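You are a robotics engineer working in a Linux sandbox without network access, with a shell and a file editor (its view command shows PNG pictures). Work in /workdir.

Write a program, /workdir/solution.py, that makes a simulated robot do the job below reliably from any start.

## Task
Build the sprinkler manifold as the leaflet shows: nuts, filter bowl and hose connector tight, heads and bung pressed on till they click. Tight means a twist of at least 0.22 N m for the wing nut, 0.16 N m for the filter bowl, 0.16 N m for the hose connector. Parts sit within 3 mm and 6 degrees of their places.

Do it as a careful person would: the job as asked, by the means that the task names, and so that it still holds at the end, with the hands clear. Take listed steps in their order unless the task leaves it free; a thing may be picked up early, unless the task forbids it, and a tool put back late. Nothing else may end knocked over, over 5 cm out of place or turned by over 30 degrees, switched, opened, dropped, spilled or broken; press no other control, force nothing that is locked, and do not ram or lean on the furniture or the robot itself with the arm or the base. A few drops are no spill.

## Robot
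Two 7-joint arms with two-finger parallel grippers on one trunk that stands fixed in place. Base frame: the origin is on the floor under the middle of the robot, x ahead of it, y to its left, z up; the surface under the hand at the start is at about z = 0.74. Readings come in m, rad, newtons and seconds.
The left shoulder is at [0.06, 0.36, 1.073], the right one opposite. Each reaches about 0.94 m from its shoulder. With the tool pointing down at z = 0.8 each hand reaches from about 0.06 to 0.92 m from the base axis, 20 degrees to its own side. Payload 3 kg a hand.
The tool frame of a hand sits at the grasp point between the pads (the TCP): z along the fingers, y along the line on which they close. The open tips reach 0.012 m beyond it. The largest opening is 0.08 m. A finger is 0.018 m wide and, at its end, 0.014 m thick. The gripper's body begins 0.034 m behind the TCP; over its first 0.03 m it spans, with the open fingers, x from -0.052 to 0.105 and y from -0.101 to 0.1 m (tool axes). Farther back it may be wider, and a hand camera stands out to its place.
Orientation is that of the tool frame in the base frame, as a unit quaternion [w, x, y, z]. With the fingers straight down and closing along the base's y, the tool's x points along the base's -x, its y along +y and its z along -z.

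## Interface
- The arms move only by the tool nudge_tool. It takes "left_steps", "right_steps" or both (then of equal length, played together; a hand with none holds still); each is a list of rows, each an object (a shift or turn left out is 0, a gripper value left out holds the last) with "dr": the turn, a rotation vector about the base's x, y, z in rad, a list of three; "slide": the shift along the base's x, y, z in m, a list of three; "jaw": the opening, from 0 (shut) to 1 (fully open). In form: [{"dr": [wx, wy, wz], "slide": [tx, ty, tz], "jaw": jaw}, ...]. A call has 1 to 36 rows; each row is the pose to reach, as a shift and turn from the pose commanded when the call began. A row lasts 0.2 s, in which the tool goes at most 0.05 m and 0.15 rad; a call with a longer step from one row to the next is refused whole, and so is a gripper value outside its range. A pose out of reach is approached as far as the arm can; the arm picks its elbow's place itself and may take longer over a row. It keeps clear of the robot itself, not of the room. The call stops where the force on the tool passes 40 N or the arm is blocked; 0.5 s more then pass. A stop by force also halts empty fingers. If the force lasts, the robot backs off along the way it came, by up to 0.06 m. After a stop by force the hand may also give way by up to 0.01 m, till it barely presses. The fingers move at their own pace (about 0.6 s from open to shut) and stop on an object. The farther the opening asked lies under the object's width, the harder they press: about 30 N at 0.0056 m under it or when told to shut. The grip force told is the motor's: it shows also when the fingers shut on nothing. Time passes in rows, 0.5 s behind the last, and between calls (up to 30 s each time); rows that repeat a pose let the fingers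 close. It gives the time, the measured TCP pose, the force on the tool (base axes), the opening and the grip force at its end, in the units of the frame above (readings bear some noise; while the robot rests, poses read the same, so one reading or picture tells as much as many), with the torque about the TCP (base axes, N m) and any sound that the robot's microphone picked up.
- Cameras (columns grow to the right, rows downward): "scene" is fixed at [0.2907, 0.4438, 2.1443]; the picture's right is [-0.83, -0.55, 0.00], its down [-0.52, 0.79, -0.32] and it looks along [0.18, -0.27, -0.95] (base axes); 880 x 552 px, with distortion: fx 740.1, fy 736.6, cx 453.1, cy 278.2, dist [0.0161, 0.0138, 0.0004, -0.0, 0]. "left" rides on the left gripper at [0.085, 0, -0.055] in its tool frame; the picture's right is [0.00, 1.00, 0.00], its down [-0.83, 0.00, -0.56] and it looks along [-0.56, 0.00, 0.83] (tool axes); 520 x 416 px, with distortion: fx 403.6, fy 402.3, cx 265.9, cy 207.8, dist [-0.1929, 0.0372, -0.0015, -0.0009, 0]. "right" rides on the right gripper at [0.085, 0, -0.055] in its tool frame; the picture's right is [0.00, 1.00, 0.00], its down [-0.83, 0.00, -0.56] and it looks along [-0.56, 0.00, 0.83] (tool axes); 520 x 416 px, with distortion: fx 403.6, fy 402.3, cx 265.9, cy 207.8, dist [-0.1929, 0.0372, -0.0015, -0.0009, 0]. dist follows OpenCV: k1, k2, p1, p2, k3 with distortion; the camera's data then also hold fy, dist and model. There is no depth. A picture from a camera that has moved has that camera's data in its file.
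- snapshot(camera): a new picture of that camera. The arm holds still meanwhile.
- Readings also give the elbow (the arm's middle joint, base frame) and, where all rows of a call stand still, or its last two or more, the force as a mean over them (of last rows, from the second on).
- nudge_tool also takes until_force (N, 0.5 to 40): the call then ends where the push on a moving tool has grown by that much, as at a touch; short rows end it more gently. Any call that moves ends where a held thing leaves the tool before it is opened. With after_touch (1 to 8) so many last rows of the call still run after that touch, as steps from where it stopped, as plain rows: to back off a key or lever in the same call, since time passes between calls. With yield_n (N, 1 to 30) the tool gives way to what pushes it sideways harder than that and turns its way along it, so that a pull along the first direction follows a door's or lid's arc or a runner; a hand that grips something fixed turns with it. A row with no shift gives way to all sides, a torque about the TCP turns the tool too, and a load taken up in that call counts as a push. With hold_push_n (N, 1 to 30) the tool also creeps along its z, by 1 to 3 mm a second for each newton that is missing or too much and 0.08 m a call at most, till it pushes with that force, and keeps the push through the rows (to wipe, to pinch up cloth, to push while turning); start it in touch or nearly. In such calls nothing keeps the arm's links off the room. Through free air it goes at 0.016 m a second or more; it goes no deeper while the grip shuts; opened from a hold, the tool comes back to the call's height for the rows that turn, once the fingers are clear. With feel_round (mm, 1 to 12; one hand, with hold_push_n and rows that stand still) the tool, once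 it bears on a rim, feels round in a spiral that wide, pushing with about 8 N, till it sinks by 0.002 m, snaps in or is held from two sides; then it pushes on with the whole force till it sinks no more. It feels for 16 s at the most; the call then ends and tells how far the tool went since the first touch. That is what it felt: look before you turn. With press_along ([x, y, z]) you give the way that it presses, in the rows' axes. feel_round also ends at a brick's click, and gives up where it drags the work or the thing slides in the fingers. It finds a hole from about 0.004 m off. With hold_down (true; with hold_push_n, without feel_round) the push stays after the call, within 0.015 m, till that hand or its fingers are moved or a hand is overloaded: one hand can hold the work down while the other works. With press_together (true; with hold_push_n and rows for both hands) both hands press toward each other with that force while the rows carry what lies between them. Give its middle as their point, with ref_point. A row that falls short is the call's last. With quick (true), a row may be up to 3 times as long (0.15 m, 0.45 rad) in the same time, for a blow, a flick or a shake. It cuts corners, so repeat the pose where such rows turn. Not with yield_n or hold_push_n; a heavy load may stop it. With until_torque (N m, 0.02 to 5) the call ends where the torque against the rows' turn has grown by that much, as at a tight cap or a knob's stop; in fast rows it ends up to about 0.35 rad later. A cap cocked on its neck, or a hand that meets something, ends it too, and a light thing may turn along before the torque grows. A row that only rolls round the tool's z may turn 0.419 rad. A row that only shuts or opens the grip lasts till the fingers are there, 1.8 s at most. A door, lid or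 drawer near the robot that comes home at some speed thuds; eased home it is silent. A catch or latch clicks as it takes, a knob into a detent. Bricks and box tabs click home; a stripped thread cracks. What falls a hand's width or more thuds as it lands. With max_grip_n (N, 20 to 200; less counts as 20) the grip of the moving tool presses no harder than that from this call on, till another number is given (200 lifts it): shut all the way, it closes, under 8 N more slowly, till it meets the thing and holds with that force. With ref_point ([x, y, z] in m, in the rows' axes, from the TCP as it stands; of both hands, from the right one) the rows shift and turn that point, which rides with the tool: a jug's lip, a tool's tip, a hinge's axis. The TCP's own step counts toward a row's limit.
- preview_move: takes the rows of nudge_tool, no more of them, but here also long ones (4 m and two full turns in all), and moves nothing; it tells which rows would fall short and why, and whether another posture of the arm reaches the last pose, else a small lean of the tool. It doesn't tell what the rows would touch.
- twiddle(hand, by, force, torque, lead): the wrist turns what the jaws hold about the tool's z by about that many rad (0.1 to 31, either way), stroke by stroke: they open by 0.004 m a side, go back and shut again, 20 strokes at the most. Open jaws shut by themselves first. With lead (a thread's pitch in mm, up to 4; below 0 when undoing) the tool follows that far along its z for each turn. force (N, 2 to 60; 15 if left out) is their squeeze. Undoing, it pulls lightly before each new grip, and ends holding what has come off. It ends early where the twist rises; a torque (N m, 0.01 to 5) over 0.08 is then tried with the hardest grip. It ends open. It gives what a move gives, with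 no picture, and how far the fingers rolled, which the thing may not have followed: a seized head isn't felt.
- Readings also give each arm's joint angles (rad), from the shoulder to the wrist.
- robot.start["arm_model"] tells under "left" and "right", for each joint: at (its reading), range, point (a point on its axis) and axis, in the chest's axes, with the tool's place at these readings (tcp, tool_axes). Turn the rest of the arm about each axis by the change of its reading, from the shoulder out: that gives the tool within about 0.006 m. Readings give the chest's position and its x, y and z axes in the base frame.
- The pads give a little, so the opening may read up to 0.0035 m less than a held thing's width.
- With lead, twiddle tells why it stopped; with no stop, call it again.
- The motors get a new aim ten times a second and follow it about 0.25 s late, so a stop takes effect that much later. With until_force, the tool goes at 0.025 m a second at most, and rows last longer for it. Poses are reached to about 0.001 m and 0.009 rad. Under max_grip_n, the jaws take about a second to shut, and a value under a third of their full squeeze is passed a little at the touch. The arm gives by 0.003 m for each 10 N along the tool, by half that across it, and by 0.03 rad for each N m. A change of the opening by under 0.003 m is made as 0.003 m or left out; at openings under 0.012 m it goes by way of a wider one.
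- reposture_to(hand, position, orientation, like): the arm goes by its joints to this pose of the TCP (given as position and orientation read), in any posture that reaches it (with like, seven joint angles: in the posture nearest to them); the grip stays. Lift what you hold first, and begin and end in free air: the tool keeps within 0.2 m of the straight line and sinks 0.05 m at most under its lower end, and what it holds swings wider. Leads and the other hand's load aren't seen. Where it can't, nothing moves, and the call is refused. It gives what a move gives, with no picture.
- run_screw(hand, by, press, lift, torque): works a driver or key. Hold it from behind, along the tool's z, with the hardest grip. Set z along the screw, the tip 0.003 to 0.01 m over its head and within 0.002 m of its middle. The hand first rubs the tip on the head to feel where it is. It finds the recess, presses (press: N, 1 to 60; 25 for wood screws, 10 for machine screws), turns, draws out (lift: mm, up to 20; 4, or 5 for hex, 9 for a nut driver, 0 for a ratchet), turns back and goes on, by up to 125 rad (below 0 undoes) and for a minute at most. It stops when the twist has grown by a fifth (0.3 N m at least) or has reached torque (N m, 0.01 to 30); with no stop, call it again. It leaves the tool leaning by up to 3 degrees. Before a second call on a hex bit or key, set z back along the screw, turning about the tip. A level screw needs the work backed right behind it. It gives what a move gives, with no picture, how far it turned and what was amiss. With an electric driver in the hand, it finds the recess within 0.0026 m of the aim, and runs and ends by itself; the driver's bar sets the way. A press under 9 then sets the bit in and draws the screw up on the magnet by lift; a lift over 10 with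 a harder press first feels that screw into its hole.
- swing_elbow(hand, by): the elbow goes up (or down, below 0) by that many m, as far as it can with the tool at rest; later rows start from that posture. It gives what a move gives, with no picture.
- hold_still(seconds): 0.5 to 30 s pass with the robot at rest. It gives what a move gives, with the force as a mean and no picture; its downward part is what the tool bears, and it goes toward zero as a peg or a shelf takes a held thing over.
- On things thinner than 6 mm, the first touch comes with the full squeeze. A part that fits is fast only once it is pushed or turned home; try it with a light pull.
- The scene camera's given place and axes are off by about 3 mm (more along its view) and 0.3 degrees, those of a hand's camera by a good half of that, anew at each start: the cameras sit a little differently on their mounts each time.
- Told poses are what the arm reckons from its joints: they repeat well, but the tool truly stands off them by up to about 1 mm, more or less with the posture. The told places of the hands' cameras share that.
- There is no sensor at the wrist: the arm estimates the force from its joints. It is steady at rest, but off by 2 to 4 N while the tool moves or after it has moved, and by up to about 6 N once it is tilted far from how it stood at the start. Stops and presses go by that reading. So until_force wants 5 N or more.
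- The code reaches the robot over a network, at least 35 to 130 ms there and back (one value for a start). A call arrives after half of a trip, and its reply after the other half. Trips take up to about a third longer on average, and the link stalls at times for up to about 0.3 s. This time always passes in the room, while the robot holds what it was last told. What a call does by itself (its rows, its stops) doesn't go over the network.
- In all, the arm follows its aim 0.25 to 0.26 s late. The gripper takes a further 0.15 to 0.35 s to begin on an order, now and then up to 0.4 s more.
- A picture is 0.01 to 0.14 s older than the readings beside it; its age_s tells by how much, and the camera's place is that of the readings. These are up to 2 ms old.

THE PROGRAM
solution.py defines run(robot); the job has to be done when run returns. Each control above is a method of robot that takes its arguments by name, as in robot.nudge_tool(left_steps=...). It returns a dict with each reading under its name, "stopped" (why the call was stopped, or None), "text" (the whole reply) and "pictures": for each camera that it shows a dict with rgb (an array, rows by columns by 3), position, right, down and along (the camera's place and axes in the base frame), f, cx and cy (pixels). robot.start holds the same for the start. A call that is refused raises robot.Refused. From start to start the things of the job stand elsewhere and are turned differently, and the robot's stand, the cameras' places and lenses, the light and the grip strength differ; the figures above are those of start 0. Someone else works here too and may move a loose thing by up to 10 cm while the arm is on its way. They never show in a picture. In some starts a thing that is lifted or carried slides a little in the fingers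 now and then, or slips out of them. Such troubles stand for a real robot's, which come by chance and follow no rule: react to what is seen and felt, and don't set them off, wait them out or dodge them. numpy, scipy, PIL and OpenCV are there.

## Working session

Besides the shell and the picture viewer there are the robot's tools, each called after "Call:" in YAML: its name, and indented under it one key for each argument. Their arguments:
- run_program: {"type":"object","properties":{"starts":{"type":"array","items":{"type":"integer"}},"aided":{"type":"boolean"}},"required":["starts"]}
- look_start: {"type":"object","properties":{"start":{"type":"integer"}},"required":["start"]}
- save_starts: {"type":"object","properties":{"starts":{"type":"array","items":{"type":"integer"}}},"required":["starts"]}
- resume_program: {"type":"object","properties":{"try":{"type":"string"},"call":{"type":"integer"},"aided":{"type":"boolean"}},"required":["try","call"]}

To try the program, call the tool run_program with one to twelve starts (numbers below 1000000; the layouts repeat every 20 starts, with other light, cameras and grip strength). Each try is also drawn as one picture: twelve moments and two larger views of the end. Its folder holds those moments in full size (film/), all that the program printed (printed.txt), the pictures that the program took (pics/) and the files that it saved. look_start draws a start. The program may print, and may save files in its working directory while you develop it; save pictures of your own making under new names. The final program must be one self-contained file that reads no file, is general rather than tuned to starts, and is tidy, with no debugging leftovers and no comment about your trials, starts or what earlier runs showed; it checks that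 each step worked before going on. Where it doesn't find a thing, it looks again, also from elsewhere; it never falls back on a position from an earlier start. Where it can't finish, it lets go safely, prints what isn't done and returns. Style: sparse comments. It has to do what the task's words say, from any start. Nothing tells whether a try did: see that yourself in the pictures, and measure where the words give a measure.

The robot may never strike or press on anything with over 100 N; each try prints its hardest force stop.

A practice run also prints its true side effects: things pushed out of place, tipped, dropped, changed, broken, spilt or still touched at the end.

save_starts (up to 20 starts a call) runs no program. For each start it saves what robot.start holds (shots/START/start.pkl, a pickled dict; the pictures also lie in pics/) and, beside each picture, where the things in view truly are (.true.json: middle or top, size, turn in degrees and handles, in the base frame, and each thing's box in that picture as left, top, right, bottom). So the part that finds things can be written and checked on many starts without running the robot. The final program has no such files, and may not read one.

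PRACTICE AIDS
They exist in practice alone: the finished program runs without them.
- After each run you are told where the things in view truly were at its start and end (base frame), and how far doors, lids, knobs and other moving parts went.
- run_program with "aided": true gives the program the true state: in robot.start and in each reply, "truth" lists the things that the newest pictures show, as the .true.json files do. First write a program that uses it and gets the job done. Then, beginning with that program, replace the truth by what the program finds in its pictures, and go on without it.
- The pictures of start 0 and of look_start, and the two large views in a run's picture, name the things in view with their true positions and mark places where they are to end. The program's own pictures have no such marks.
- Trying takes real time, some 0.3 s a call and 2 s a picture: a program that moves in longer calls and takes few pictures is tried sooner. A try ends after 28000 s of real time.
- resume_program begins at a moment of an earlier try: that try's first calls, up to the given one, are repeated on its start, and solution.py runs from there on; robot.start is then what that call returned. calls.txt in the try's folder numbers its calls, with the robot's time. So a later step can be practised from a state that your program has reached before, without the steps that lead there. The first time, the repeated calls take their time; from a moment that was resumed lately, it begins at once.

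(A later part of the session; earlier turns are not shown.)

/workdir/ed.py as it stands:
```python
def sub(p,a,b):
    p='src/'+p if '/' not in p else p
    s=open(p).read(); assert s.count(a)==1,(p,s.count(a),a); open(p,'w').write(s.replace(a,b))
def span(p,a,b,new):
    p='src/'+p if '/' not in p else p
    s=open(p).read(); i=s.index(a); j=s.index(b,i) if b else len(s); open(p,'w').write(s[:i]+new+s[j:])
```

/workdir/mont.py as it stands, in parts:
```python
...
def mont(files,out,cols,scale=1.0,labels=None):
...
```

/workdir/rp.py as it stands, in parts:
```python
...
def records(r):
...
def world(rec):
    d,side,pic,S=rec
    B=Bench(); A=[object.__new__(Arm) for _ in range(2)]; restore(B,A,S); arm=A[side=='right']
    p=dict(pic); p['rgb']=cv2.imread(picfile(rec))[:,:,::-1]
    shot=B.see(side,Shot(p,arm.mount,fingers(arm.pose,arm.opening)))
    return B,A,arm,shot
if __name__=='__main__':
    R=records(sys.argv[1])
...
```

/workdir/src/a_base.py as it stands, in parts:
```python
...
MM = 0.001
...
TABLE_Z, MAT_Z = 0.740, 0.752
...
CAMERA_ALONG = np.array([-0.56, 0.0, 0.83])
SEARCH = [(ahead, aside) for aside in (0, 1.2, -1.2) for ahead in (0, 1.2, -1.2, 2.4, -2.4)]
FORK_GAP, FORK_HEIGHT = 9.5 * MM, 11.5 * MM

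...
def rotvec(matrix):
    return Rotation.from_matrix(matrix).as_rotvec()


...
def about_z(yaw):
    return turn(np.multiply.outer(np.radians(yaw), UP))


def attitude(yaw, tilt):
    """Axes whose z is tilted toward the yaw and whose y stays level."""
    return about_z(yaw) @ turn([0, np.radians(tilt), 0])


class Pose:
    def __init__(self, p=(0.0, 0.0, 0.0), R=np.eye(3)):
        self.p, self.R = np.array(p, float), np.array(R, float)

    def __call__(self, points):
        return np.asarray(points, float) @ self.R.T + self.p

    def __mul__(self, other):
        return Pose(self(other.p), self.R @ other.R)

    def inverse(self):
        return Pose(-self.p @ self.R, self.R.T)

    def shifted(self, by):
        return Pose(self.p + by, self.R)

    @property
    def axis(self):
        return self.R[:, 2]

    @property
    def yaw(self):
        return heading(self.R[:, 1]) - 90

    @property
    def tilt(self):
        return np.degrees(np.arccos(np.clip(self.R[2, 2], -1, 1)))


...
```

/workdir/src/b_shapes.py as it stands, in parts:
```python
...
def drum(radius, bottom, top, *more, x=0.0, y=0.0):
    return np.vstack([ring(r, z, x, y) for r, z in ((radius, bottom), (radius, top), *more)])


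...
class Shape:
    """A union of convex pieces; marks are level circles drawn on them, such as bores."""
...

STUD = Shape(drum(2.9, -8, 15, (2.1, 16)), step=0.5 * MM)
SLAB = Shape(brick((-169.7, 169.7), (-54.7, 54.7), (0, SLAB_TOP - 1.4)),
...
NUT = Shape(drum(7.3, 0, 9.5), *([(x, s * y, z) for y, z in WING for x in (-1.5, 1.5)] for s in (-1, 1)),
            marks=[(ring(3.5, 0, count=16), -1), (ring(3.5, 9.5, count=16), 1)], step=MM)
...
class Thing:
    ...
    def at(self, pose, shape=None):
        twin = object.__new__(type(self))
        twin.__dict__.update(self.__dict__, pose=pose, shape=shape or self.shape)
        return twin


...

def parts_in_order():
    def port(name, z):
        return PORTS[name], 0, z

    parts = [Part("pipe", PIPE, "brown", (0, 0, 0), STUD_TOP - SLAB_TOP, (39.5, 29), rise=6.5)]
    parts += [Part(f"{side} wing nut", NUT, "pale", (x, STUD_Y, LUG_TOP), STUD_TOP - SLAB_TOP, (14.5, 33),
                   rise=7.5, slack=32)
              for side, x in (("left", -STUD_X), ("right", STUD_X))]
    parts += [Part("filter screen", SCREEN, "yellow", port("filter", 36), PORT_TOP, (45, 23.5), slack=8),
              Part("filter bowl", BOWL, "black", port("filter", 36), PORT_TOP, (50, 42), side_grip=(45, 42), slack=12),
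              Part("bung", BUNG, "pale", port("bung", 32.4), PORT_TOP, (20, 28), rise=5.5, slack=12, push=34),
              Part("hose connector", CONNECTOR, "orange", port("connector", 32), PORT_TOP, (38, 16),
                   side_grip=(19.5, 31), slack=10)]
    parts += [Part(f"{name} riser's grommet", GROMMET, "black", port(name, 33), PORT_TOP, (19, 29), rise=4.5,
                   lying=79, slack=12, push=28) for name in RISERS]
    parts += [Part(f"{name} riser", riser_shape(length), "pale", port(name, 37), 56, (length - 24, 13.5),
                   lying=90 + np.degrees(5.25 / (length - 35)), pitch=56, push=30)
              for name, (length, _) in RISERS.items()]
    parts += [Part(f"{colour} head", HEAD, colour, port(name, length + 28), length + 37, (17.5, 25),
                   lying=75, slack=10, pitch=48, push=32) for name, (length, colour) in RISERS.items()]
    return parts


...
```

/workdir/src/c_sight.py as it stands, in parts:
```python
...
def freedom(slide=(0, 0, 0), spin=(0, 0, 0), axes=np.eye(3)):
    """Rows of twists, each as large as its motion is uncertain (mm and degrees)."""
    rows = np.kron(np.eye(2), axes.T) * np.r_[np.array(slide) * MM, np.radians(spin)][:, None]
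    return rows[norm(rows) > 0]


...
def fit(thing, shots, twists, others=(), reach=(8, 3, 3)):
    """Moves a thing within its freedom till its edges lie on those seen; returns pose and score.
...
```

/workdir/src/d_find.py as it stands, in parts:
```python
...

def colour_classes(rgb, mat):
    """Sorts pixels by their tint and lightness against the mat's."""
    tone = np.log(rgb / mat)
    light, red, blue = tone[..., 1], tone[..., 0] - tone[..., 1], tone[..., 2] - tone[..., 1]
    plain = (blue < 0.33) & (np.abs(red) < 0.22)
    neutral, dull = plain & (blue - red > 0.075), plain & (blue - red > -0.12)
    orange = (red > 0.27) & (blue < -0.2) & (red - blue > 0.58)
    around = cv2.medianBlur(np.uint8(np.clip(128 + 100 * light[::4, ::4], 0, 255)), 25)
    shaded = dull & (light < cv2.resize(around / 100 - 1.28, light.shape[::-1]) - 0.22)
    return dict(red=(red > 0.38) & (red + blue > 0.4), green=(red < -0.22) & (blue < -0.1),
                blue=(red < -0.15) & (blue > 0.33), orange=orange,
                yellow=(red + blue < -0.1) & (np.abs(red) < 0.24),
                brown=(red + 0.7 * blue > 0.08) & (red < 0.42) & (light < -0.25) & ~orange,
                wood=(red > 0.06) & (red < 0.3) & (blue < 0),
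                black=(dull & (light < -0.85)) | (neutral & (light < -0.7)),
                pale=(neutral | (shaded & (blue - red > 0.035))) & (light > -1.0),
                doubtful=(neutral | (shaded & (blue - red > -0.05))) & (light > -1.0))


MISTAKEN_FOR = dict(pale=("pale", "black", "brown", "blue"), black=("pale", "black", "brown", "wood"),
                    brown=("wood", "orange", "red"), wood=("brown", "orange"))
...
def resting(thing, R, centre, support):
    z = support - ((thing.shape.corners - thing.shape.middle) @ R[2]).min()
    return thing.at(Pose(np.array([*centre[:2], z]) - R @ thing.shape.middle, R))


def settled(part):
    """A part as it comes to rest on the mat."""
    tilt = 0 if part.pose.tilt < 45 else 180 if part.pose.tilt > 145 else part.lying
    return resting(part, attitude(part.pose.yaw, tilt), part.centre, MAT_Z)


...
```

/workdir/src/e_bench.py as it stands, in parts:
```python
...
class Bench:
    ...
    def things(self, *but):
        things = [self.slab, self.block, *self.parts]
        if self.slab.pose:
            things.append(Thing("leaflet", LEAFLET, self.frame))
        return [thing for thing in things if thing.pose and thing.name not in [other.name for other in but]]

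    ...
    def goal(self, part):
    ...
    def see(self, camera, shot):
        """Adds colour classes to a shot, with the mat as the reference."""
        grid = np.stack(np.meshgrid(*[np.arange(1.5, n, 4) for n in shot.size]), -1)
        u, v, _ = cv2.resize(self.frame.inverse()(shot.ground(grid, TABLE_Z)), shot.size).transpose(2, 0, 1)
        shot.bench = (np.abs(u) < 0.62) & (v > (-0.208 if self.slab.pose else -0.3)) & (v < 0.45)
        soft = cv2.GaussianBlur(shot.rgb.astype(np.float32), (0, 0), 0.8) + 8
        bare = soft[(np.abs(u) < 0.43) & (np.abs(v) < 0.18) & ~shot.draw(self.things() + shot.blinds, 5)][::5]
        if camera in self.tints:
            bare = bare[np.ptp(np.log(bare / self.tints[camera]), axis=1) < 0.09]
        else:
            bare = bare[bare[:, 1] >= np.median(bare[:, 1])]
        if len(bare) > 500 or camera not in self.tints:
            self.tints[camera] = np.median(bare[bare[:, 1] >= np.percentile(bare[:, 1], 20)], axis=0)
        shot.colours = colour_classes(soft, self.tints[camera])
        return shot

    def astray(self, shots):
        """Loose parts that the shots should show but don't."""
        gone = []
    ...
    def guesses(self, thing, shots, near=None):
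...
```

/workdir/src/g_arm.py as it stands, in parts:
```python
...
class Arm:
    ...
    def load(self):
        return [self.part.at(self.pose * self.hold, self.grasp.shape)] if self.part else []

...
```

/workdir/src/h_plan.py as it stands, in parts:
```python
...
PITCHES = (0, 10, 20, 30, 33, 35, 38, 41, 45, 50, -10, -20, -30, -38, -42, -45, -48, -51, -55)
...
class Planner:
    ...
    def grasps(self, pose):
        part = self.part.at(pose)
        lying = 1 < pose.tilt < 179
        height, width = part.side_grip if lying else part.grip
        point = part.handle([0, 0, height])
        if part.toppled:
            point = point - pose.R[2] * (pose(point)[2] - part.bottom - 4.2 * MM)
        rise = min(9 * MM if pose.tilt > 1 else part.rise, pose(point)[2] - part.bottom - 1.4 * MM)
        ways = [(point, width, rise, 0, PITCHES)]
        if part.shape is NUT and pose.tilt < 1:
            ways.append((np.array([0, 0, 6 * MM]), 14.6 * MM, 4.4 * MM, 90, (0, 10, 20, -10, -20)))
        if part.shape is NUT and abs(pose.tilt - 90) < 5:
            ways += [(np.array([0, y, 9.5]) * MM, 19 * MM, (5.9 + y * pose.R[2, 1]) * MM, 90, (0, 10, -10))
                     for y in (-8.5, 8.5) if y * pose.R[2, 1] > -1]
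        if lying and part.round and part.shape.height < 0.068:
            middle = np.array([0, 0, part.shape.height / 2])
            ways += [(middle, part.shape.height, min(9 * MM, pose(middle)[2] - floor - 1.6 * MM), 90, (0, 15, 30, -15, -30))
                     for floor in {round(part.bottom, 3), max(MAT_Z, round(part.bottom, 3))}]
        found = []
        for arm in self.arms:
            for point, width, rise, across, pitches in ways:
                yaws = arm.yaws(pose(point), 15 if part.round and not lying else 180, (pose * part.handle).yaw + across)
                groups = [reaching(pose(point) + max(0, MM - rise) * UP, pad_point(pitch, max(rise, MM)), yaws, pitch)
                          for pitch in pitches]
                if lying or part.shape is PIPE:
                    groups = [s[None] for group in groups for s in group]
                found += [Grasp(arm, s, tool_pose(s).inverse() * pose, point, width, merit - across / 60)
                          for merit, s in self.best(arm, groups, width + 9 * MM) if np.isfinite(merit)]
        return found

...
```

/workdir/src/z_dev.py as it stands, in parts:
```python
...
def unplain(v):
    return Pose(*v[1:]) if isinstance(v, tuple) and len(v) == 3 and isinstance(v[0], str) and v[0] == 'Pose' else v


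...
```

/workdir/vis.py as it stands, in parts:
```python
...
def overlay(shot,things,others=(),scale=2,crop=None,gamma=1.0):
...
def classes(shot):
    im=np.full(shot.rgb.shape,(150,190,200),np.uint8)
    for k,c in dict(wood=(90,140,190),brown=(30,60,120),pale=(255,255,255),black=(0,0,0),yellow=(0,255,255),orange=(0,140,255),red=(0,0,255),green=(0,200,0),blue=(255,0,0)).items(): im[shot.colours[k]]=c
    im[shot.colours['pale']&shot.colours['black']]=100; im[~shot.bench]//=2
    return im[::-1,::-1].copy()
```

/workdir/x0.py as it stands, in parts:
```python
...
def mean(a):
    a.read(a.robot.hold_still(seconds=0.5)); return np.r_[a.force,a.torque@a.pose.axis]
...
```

```bash
cd /workdir && cat vis.py | head -70 && cat > t14.py <<'E'
from rp import *
ims=[]
for r,ks in (('037_start40',[118,128]),('037_start42',[97,107]),('037_start54',[133,158])):
    R=records(r)
    for k in ks:
        B,A,arm,shot=world(R[k]); part=arm.part
        stud=Thing('stud',STUD,B.goal(part))
        others=B.things(B.slab,part)+arm.load
        p0=stud.pose
        pose,score=fit(stud,[shot],freedom((0.7,0.7,0)),others); stud.pose=pose
        print(r,k,'cam in tool',arm.pose.inverse()(shot.told.p)*1000,'stud',score,(pose.p-p0.p)*1000,'nut foot over seat',((arm.pose*arm.hold).p-pose.p)*1000, 'hold',arm.hold.p*1000)
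        ims.append(overlay(shot,[stud]+arm.load,scale=4,crop=70,gamma=0.7))
mont(ims,'v/a.png',3,1,['']*6)
E
./py t14.py
```

```text
from dev import *
import time
for _f in sorted(glob.glob('src/[a-y]_*.py')): exec(compile(open(_f).read(),_f,'exec'))
def mkshot(x,mount=None):
    p=dict(x['pic']); p['rgb']=cv2.imread(x['file'])[:,:,::-1]
    return Shot(p,mount or Pose(),fingers(Pose(x['p'],x['R']),x['open']))
def tname(n):
    for k,v in (('grommet','rubber grommet'),('nut','wing nut'),('bung','flushing bung'),('pipe','manifold pipe'),('slab','mounting slab')):
        if n.endswith(k): return v
    return n.replace(' head',' sprinkler head')
def overlay(shot,things,others=(),scale=2,crop=None,gamma=1.0):
    im=cv2.resize(shot.rgb[:,:,::-1],None,fx=scale,fy=scale,interpolation=cv2.INTER_CUBIC)
    if gamma!=1: im=(255*(im/255.)**gamma).astype(np.uint8)
    for t in things:
        _,px,_=shot.contour(t,[o for o in list(things)+list(others) if o is not t])
        for p in px: cv2.circle(im,tuple((((p+0.5)*scale-0.5)*8).round().astype(int)),5,(255,255,0),-1,cv2.LINE_AA,3)
    if crop:
        c=(shot.project(things[0].centre)*scale).astype(int); h=crop*scale
        im=cv2.copyMakeBorder(im,2*h,2*h,2*h,2*h,cv2.BORDER_CONSTANT); c=c.clip(-h,np.array(shot.size)*scale+h)+2*h; im=im[c[1]-h:c[1]+h,c[0]-h:c[0]+h]
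    return im[::-1,::-1].copy()
def classes(shot):
    im=np.full(shot.rgb.shape,(150,190,200),np.uint8)
    for k,c in dict(wood=(90,140,190),brown=(30,60,120),pale=(255,255,255),black=(0,0,0),yellow=(0,255,255),orange=(0,140,255),red=(0,0,255),green=(0,200,0),blue=(255,0,0)).items(): im[shot.colours[k]]=c
    im[shot.colours['pale']&shot.colours['black']]=100; im[~shot.bench]//=2
    return im[::-1,::-1].copy()
037_start40 118 cam in tool [ 85.15193276  -1.20731304 -55.08793645] stud 0.8337550054546014 [-0.2867053   0.01328814  0.        ] nut foot over seat [ 0.55401137  0.45979613 28.85987992] hold [ 2.55683041  0.1562372  19.79951259]
037_start40 128 cam in tool [ 85.15250393  -0.75331366 -54.99539611] stud 0.8326236398576992 [0.14760419 0.04246982 0.        ] nut foot over seat [ 0.52803707  0.37516395 28.32072403] hold [ 2.61128401 -0.09630443 19.81069796]
037_start42 97 cam in tool [ 85.13143537  -0.95188747 -54.8929196 ] stud 0.8338641961609803 [-0.60051626 -0.2914611   0.        ] nut foot over seat [ 0.60388438  0.39569397 27.75085732] hold [-0.02238014  0.05991723 19.24937327]
037_start42 107 cam in tool [ 84.85547507  -1.13803052 -55.068169  ] stud 0.8667125018496404 [-0.21132891 -0.10624802  0.        ] nut foot over seat [ 1.27975261  0.49956558 27.99385344] hold [-0.01257881 -0.04271784 19.23838291]
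037_start54 133 cam in tool [ 84.79322885  -0.55895637 -55.70023257] stud 0.8327175719178688 [-0.01830209 -0.23248699  0.        ] nut foot over seat [ 0.31168174  0.24756214 28.21889291] hold [ 2.7383273   0.0843418  20.72580165]
037_start54 158 cam in tool [ 84.40279916  -0.45305678 -56.13895469] stud 0.8157783767988146 [ 0.0309337  -0.06805902  0.        ] nut foot over seat [-2.76665149 -0.28987644 27.86544924] hold [ 2.77162513  0.1545643  20.61143144]
```

View /workdir/v/a.png

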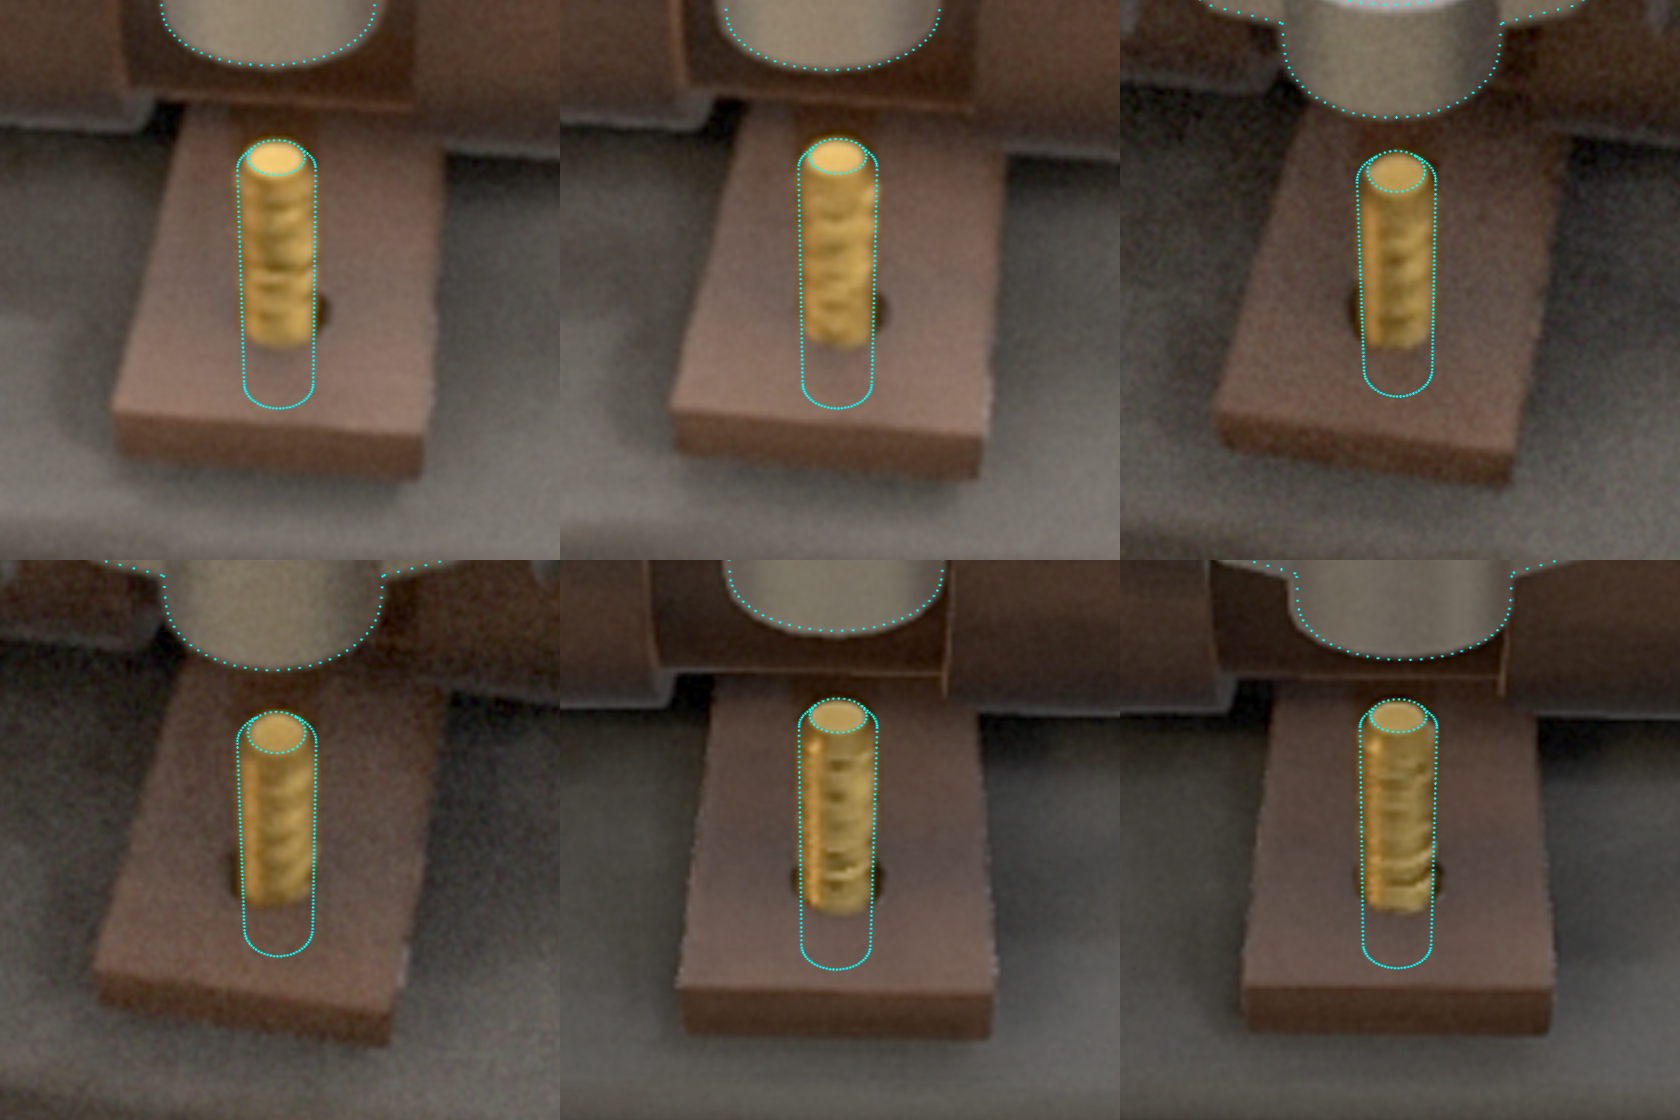

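```bash
cd /workdir && cat > t15.py <<'E'
from rp import *
for r in ('037_start40','037_start42','037_start54'):
    R=records(r); out={'left':[],'right':[]}
    for k,(d,side,pic,S) in R.items():
        a=S['arms'][side=='right']; pose=unplain(a['pose'])
        told=Pose(pic['position'],Rotation.from_matrix(np.column_stack([pic[q] for q in ('right','down','along')])).as_matrix())
        c=pose.inverse()*told
        out[side].append(np.r_[c.p*1000,np.degrees(rotvec(c.R))])
    for s in out:
        o=np.array(out[s]); print(r,s,len(o),o.mean(0).round(2),o.std(0).round(2),np.abs(o-o.mean(0)).max(0).round(2))
for n in (0,1,2,3):
    S=pickle.load(open('shots/%d/start.pkl'%n,'rb'))
    for side in ('left','right'):
        w,x,y,z=S[side+'_orientation']; pose=Pose(S[side+'_position'],Rotation.from_quat([x,y,z,w]).as_matrix()); pic=S['pictures'][side]
        told=Pose(pic['position'],Rotation.from_matrix(np.column_stack([pic[q] for q in ('right','down','along')])).as_matrix())
        c=pose.inverse()*told; print(n,side,c.p*1000,np.degrees(rotvec(c.R)),S[side+'_orientation'],S[side+'_position'],pic['position'])
E
./py t15.py; ls runs/037_start40 | head -20; cat runs/037_start40/printed.txt | tail -5
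```

```text
037_start40 left 19 [ 84.56  -0.59 -55.84 -26.85 -26.76  87.02] [0.12 0.14 0.19 0.04 0.04 0.03] [0.21 0.32 0.38 0.11 0.06 0.1 ]
037_start40 right 27 [ 85.    -0.81 -55.04 -26.84 -26.78  87.03] [0.17 0.22 0.15 0.05 0.05 0.05] [0.39 0.46 0.3  0.1  0.1  0.12]
037_start42 left 8 [ 84.47  -0.6  -55.78 -26.77 -26.89  87.06] [0.11 0.18 0.2  0.04 0.07 0.05] [0.2  0.28 0.37 0.07 0.16 0.09]
037_start42 right 30 [ 84.97  -0.92 -55.06 -26.78 -26.86  87.06] [0.14 0.19 0.15 0.06 0.06 0.06] [0.38 0.41 0.4  0.19 0.17 0.12]
037_start54 left 28 [ 84.61  -0.61 -55.91 -26.8  -26.74  86.99] [0.16 0.17 0.18 0.05 0.06 0.05] [0.4  0.39 0.36 0.14 0.12 0.11]
037_start54 right 23 [ 84.96  -0.84 -55.13 -26.81 -26.76  86.99] [0.09 0.16 0.13 0.06 0.04 0.04] [0.28 0.41 0.25 0.15 0.09 0.13]
0 left [ 84.71203069  -0.6        -55.93068797] [-26.80589678 -26.80583046  87.11445747] [-0.001, 0.0, 1.0, 0.0] [0.5957, 0.2947, 1.1053] [0.5111 0.2941 1.1614]
0 right [ 85.1  -0.5 -55.3] [-26.76797422 -26.79242337  87.10807324] [0.0, 0.0, 1.0, 0.0] [0.6249, -0.1855, 1.1044] [ 0.5398 -0.186   1.1597]
1 left [ 84.6  -0.6 -56.1] [-26.88059922 -26.91241157  87.04262479] [0.0, 0.0, 1.0, 0.0] [0.5186, 0.2496, 1.0466] [0.434  0.249  1.1027]
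1 right [ 85.1  -0.8 -55.2] [-26.88021586 -26.91337339  87.04708117] [0.0, 0.0, 1.0, 0.0] [0.5561, -0.2439, 1.0351] [ 0.471  -0.2447  1.0903]
2 left [ 84.71366137  -0.53068634 -56.13068634] [-26.90488336 -26.84025447  87.13556008] [-0.001, -0.001, 1.0, 0.0] [0.6105, 0.2968, 1.0088] [0.5259 0.2961 1.0651]
2 right [ 85.1020298   -0.92979797 -54.9       ] [-26.87079935 -26.81059389  87.13061562] [0.0, -0.001, 1.0, 0.0] [0.565, -0.1343, 1.0797] [ 0.4799 -0.1354  1.1346]
3 left [ 84.6  -0.6 -56. ] [-26.86837556 -26.80640477  87.13802487] [0.0, 0.0, 1.0, 0.0] [0.5019, 0.1617, 1.0691] [0.4173 0.1611 1.1251]
3 right [ 84.7  -0.6 -55.3] [-26.83137201 -26.75501334  87.09596106] [0.0, 0.0, 1.0, 0.0] [0.5378, -0.352, 1.0932] [ 0.4531 -0.3526  1.1485]
calls.txt
cp_28.pkl
cp_47.pkl
film
film.png
log.txt
pics
printed.txt
shots.pkl
solution.py
```

```bash
cd /workdir && for r in 027 028 029 030; do echo == $r; grep -n -A3 "stud\|spin" runs/${r}_start3/log.txt | cut -c1-150 | head -40; grep -B3 "^== right wing\|^== filter screen" runs/${r}_start3/log.txt | cut -c1-150; done; cat shots/3/pics/000_scene.true.json | head -c 1500
```

```text
== 027
== 028
24: spin right {'lean': 8} 155.0 -55.0
== 029
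12:  stud 0.85 [-0.85 -0.33  0.  ]
13-  lag [ 0.11  0.4  -0.09]
14-  push 7 6.12 [-0.99  0.  ] [0 0] [-1.4 -0.7  0.2]
15: spin right {'lean': 8} 155.0 -55.0
16-[85]  seen 0.82 0.46 [0.16 0.22 5.17] -0.24 t 182.6
17-  fork 89.76 4.09 -55.0 False 0.12 [-0.3 -0.4  1.1]
18-  fork 138.0 3.99 -55.0 False 0.06 [0.  0.3 0.6]
  fork 138.0 -1.71 60.02 True 0.02 [-2.5  1.7  0.4]
  fork 138.0 -1.71 49.79 True -0.25 [ 1.9 -0.5  1.8]
[169]  seen 0.74 0.39 [-0.36 -0.41 -0.1 ] -209.17 t 363.6
== right wing nut call 169 t 363.6 cpu 6
== 030
12:  stud 0.87 [ 0.13 -0.13  0.  ]
13-  lag [-0.29 -0.12  0.22]
14-  push 7 6.22 [-0.39  0.08] [0 0] [0.6 0.7 0.3]
15: spin left {'lean': 18} 50.0 -160.0
16-[205]  seen 0.82 0.45 [-0.65  0.5   6.27] -15.07 t 434.6
17-  fork -105.07 6.44 -160.0 False 0.13 [1.2 1.  0.8]
18-  fork 33.0 6.24 -160.0 False 0.07 [ 2.9  3.6 -1.2]
--
28:[275] spin left {'lean': 18} 50.0 -160.0
29-[277]  seen 0.78 0.37 [-0.43  0.3   1.57] -4.67 t 590.9
30-  fork -94.67 5.54 -160.0 False -0.04 [-1.9  2.6  0.3]
31-  fork 33.0 1.84 -160.0 False 0.07 [0.6 0.4 0.7]
== right wing nut call 169 t 363.6 cpu 1
--
  fork 33.0 0.74 -145.04 True 0.07 [-2.5  0.1 -0.2]
  fork 33.0 0.74 -152.72 True -0.13 [-0.3  1.4  0.4]
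[307]  seen 0.65 0.53 [0.12 0.95 0.81] -217.07 t 652.4
== filter screen call 307 t 652.4 cpu 7
{"time_s": 0.0, "things": [{"name": "manifold pipe", "centre": [0.5, 0.001, 0.775], "size": [0.312, 0.071, 0.046], "yaw": -95.0, "tilt": 0, "foot_top_z": [0.752, 0.798], "box": [303, 249, 442, 367]}, {"name": "rubber grommet", "centre": [0.45, -0.403, 0.763], "size": [0.029, 0.029, 0.023], "yaw": -4.0, "tilt": 0, "foot_top_z": [0.752, 0.775], "box": [544, 462, 570, 491]}, {"name": "long riser", "centre": [0.655, -0.308, 0.818], "size": [0.024, 0.024, 0.12], "yaw": -95.0, "tilt": 0, "foot_top_z": [0.758, 0.878], "box": [580, 288, 602, 354]}, {"name": "rubber grommet", "centre": [0.427, -0.283, 0.763], "size": [0.029, 0.029, 0.023], "yaw": -141.0, "tilt": 0, "foot_top_z": [0.752, 0.775], "box": [455, 421, 478, 449]}, {"name": "short riser", "centre": [0.609, -0.33, 0.792], "size": [0.024, 0.024, 0.08], "yaw": -18.0, "tilt": 0, "foot_top_z": [0.752, 0.832], "box": [574, 339, 593, 388]}, {"name": "rubber grommet", "centre": [0.519, -0.45, 0.763], "size": [0.029, 0.029, 0.023], "yaw": -9.0, "tilt": 0, "foot_top_z": [0.752, 0.775], "box": [611, 450, 638, 479]}, {"name": "medium riser", "centre": [0.661, -0.249, 0.808], "size": [0.024, 0.024, 0.1], "yaw": -95.0, "tilt": 0, "foot_top_z": [0.758, 0.858], "box": [548, 281, 566, 333]}, {"name": "filter screen", "centre": [0.604, 0.317, 0.779], "size": [0.024, 0.024, 0.054], "yaw": 92.0, "tilt": 0, "foot_top_z": [0.752, 0.806], "box": [282, 194, 299, 225]}, {"name": "wing nut", "centre": [0.568, 0.244, 0.759], "size": [0.034, 0.015, 0.01
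```

```bash
cd /workdir
cat > e4.py <<'E'
from ed import *
sub('a_base.py','SEARCH = [(ahead, aside) for aside in (0, 1.2, -1.2) for ahead in (0, 1.2, -1.2, 2.4, -2.4)]',
 'SEARCH = [(0, 0), (-1, 0), (1, 0), (-2, 0), (2, 0), (-0.5, 0.9), (0.5, -0.9), (1, 0.9), (-1, -0.9), (-3, 0), (3, 0)]')
sub('b_shapes.py','STUD = Shape(drum(2.9, -8, 15, (2.1, 16)), step=0.5 * MM)','STUD = Shape(drum(2.9, -8, 15.8, (2.1, 16.8)), step=0.5 * MM)')
sub('b_shapes.py','rise=7.5, slack=32)','rise=7.5, slack=35)')
span('b_shapes.py','''    @property
    def toppled(self):''','''def parts_in_order''','''    @property
    def rolled(self):
        """Whether this is a wing nut that has sunk onto one wing."""
        return self.shape is NUT and abs(self.pose.R[2, 1]) > 0.15

    @property
    def toppled(self):
        return self.rolled or (self.shape is NUT and 100 < self.pose.tilt < 140)


''')
sub('h_plan.py','ways = [(point, width, rise, 0, PITCHES)]','ways = [(point, width, rise, 0, (0,) if part.rolled else PITCHES)]')
sub('d_find.py','''    return resting(part, attitude(part.pose.yaw, tilt), part.centre, MAT_Z)''',
'''    roll = about_z(19 * (part.shape is NUT and tilt == 90))
    return resting(part, attitude(part.pose.yaw, tilt) @ roll, part.centre, MAT_Z)''')
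sub('d_find.py','''def colour_classes(rgb, mat):''','''def unclipped(rgb, mat):
    """Restores the channels in which the mat is overexposed from its blue."""
    lost = (rgb > WHITE) & ((rgb[..., 2:] < WHITE) | (mat[2] > 0.96 * WHITE))
    return np.where(lost, np.maximum(rgb, rgb[..., 2:] * mat / mat[2]), rgb)


def colour_classes(rgb, mat):''')
sub('a_base.py','FORK_GAP,','WHITE = 256\nFORK_GAP,')
span('e_bench.py','''        if camera in self.tints:
            bare =''','''        return shot

    def astray''','''        if camera in self.tints:
            bare = unclipped(bare, self.tints[camera])
            bare = bare[np.ptp(np.log(bare / self.tints[camera]), axis=1) < 0.09]
        else:
            sound = bare[bare.max(1) < WHITE]
            bare = unclipped(bare, np.median(sound[sound[:, 0] >= np.percentile(sound[:, 0], 85)], axis=0))
            bare = bare[bare[:, 1] >= np.median(bare[:, 1])]
        if len(bare) > 500 or camera not in self.tints:
            self.tints[camera] = np.median(bare[bare[:, 1] >= np.percentile(bare[:, 1], 20)], axis=0)
        shot.colours = colour_classes(unclipped(soft, self.tints[camera]), self.tints[camera])
''')
E
./py e4.py && cat > t16.py <<'E'
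from rp import *
def replay(r,upto=9999):
    """shots with tints recomputed in order"""
    R=records(r); tints={}; out={}
    for k,rec in R.items():
        if k>upto: break
        rec[3]['tints']=tints
        B,A,arm,shot=world(rec); out[k]=(B,A,arm,shot,dict(tints))
    return out
if __name__=='__main__':
    W=replay('037_start47',82); ims=[];lab=[]
    for k,(B,A,arm,shot,t) in W.items():
        print(k,arm.side,t[arm.side],np.log(t[arm.side]/t[arm.side][1]))
        if arm.side=='right' and k in (4,14,16) or k in (79,81,26): ims+=[shot.rgb[::-1,::-1,::-1].copy(),classes(shot)]; lab+=[str(k)]*2
    mont(ims,'v/a.png',4,0.85,lab)
E
./py t16.py
```

```text
2 left [204.84995 199.88881 176.42126] [ 0.02451649  0.         -0.12488655]
4 right [311.94702 274.16962 226.33383] [ 0.12908639  0.         -0.1917359 ]
7 right [270.76102 234.56223 196.45123] [ 0.14351566  0.         -0.17730671]
9 right [289.4484  250.62769 210.0099 ] [ 0.14400856  0.         -0.17681386]
11 right [296.37616 257.4676  215.03635] [ 0.14073564  0.         -0.18008678]
14 right [319.12076 277.22168 231.53873] [ 0.14075212  0.         -0.18007034]
16 right [296.52493 258.3727  215.14427] [ 0.13772811  0.         -0.18309435]
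19 left [172.86604 168.51784 149.3528 ] [ 0.02547534  0.         -0.12073035]
21 left [183.95248 179.22171 158.9298 ] [ 0.02605379  0.         -0.12016108]
23 left [195.746   190.33774 168.39163] [ 0.02801782  0.         -0.12250768]
26 left [199.54048 193.79411 170.77577] [ 0.02922077  0.         -0.12644488]
28 left [201.94853 196.404   173.45631] [ 0.02783906  0.         -0.12424802]
30 left [189.2616  184.2035  162.94818] [ 0.02708902  0.         -0.12260889]
32 left [191.44229 186.02261 164.78491] [ 0.02871817  0.         -0.1212272 ]
34 left [160.01959 155.22034 135.11969] [ 0.0304506   0.         -0.13868468]
38 left [147.60394 142.45114 123.12097] [ 0.03553353  0.         -0.14583167]
40 left [161.17699 157.95013 138.88512] [ 0.02022373  0.         -0.12863226]
46 left [217.76698 210.59616 183.68031] [ 0.03348323  0.         -0.13674553]
49 left [193.70456 189.29843 168.0051 ] [ 0.02300933  0.         -0.11933045]
51 left [197.55173 192.33464 169.98923] [ 0.02676364  0.         -0.12350172]
53 left [173.98822 170.18765 150.80032] [ 0.0220859   0.         -0.12094505]
57 left [174.69995 171.3196  152.3848 ] [ 0.01953914  0.         -0.11712194]
59 left [175.02347 168.66904 145.8729 ] [ 0.03698162  0.         -0.1452028 ]
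65 left [178.92365 174.05977 153.80482] [ 0.02756043  0.         -0.12371432]
67 left [198.51462 193.08484 170.38301] [ 0.02773309  0.         -0.1250808 ]
70 right [255.03491 228.09973 189.96841] [ 0.11161752  0.         -0.18292513]
79 right [301.72485 269.85855 224.74644] [ 0.11161763  0.         -0.18292509]
81 right [294.48343 263.3819  219.35251] [ 0.11161763  0.         -0.18292502]
```

View /workdir/v/a.png

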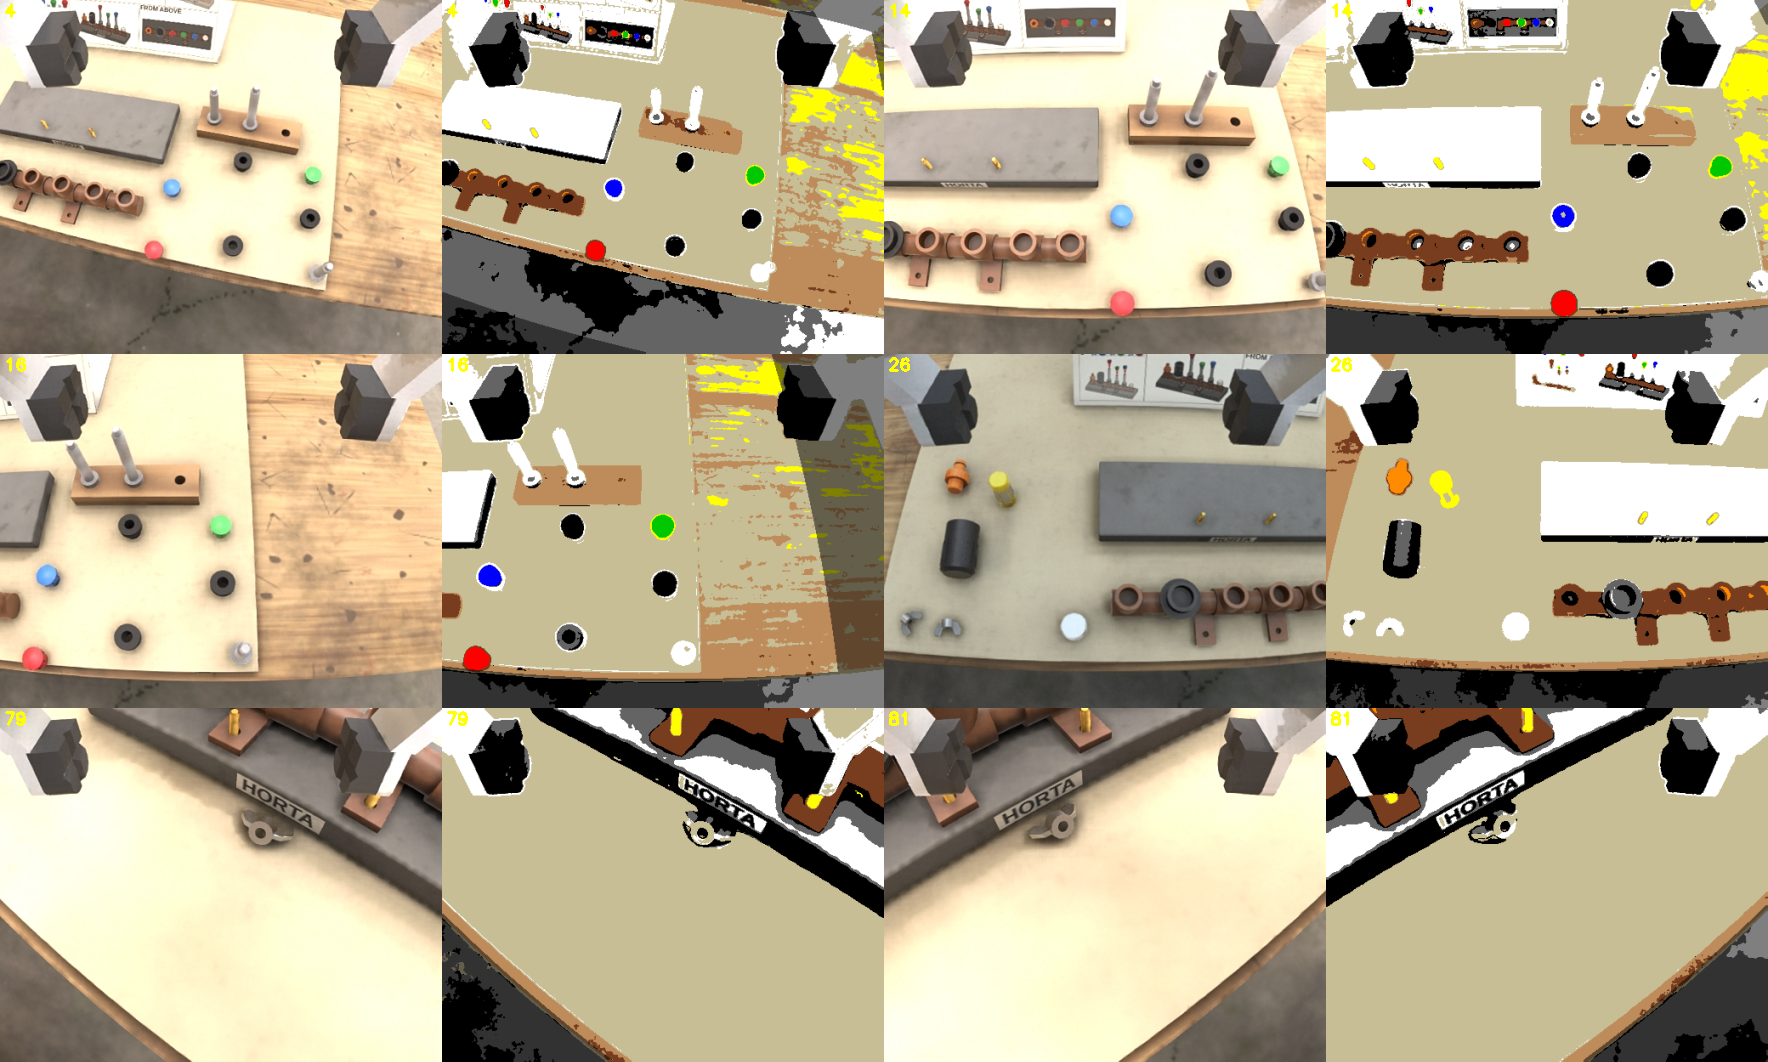

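```bash
cd /workdir && cat > t17.py <<'E'
from t16 import *
ims=[]
for r,ks,c in (('037_start47',(79,81),None),('037_start51',(173,175),None)):
    W=replay(r,ks[1]); B=W[ks[1]][0]; shots=[W[k][3] for k in ks]; p=B.parts[1]
    for k in ks:
        sh=W[k][3]; t=W[k][4][W[k][2].side]
        soft=unclipped(cv2.GaussianBlur(sh.rgb.astype(np.float32),(0,0),0.8)+8,t); sh.tone=np.log(soft/t)
    for name,f in dict(pale=lambda s:s.colours['pale'],doubt=lambda s:s.colours['doubtful'],db=lambda s:s.colours['doubtful']|s.colours['black'],pb=lambda s:s.colours['pale']|s.colours['black'],dim=lambda s:s.colours['pale']|(s.tone[...,1]<-0.55)).items():
        for s in shots: s.colours['x']=f(s)
        MISTAKEN_FOR['x']=MISTAKEN_FOR['pale']; q=p.at(p.pose); q.colour='x'
        G=B.guesses(q,shots,p.centre)
        print(r,name,[(round(float(s),2),round(g.pose.tilt),round(g.pose.yaw),(B.frame.inverse()(g.centre)*1000).round().tolist()) for s,g in G[:2]])
        if name in('db','dim') and G: ims+=[overlay(s,[G[0][1]],scale=3,crop=60,gamma=.6) for s in shots]
mont(ims,'v/a.png',4,1,['']*len(ims))
E
./py t17.py
```

```text
037_start47 pale []
037_start47 doubt [(0.41, 90, 72, [6.0, -72.0, 7.0]), (0.36, 90, 87, [5.0, -73.0, 7.0])]
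037_start47 db [(0.47, 90, 45, [3.0, -73.0, 7.0]), (0.46, 90, -58, [-6.0, -72.0, 7.0])]
037_start47 pb [(0.46, 90, -30, [-2.0, -74.0, 7.0]), (0.38, 0, -228, [-6.0, -72.0, 9.0])]
037_start47 dim []
037_start51 pale []
037_start51 doubt [(0.59, 121, 16, [-14.0, -80.0, 6.0])]
037_start51 db [(0.62, 121, 16, [-14.0, -80.0, 6.0])]
037_start51 pb [(0.64, 121, 16, [-14.0, -80.0, 6.0])]
037_start51 dim [(0.5, 121, 23, [-15.0, -80.0, 6.0])]
```

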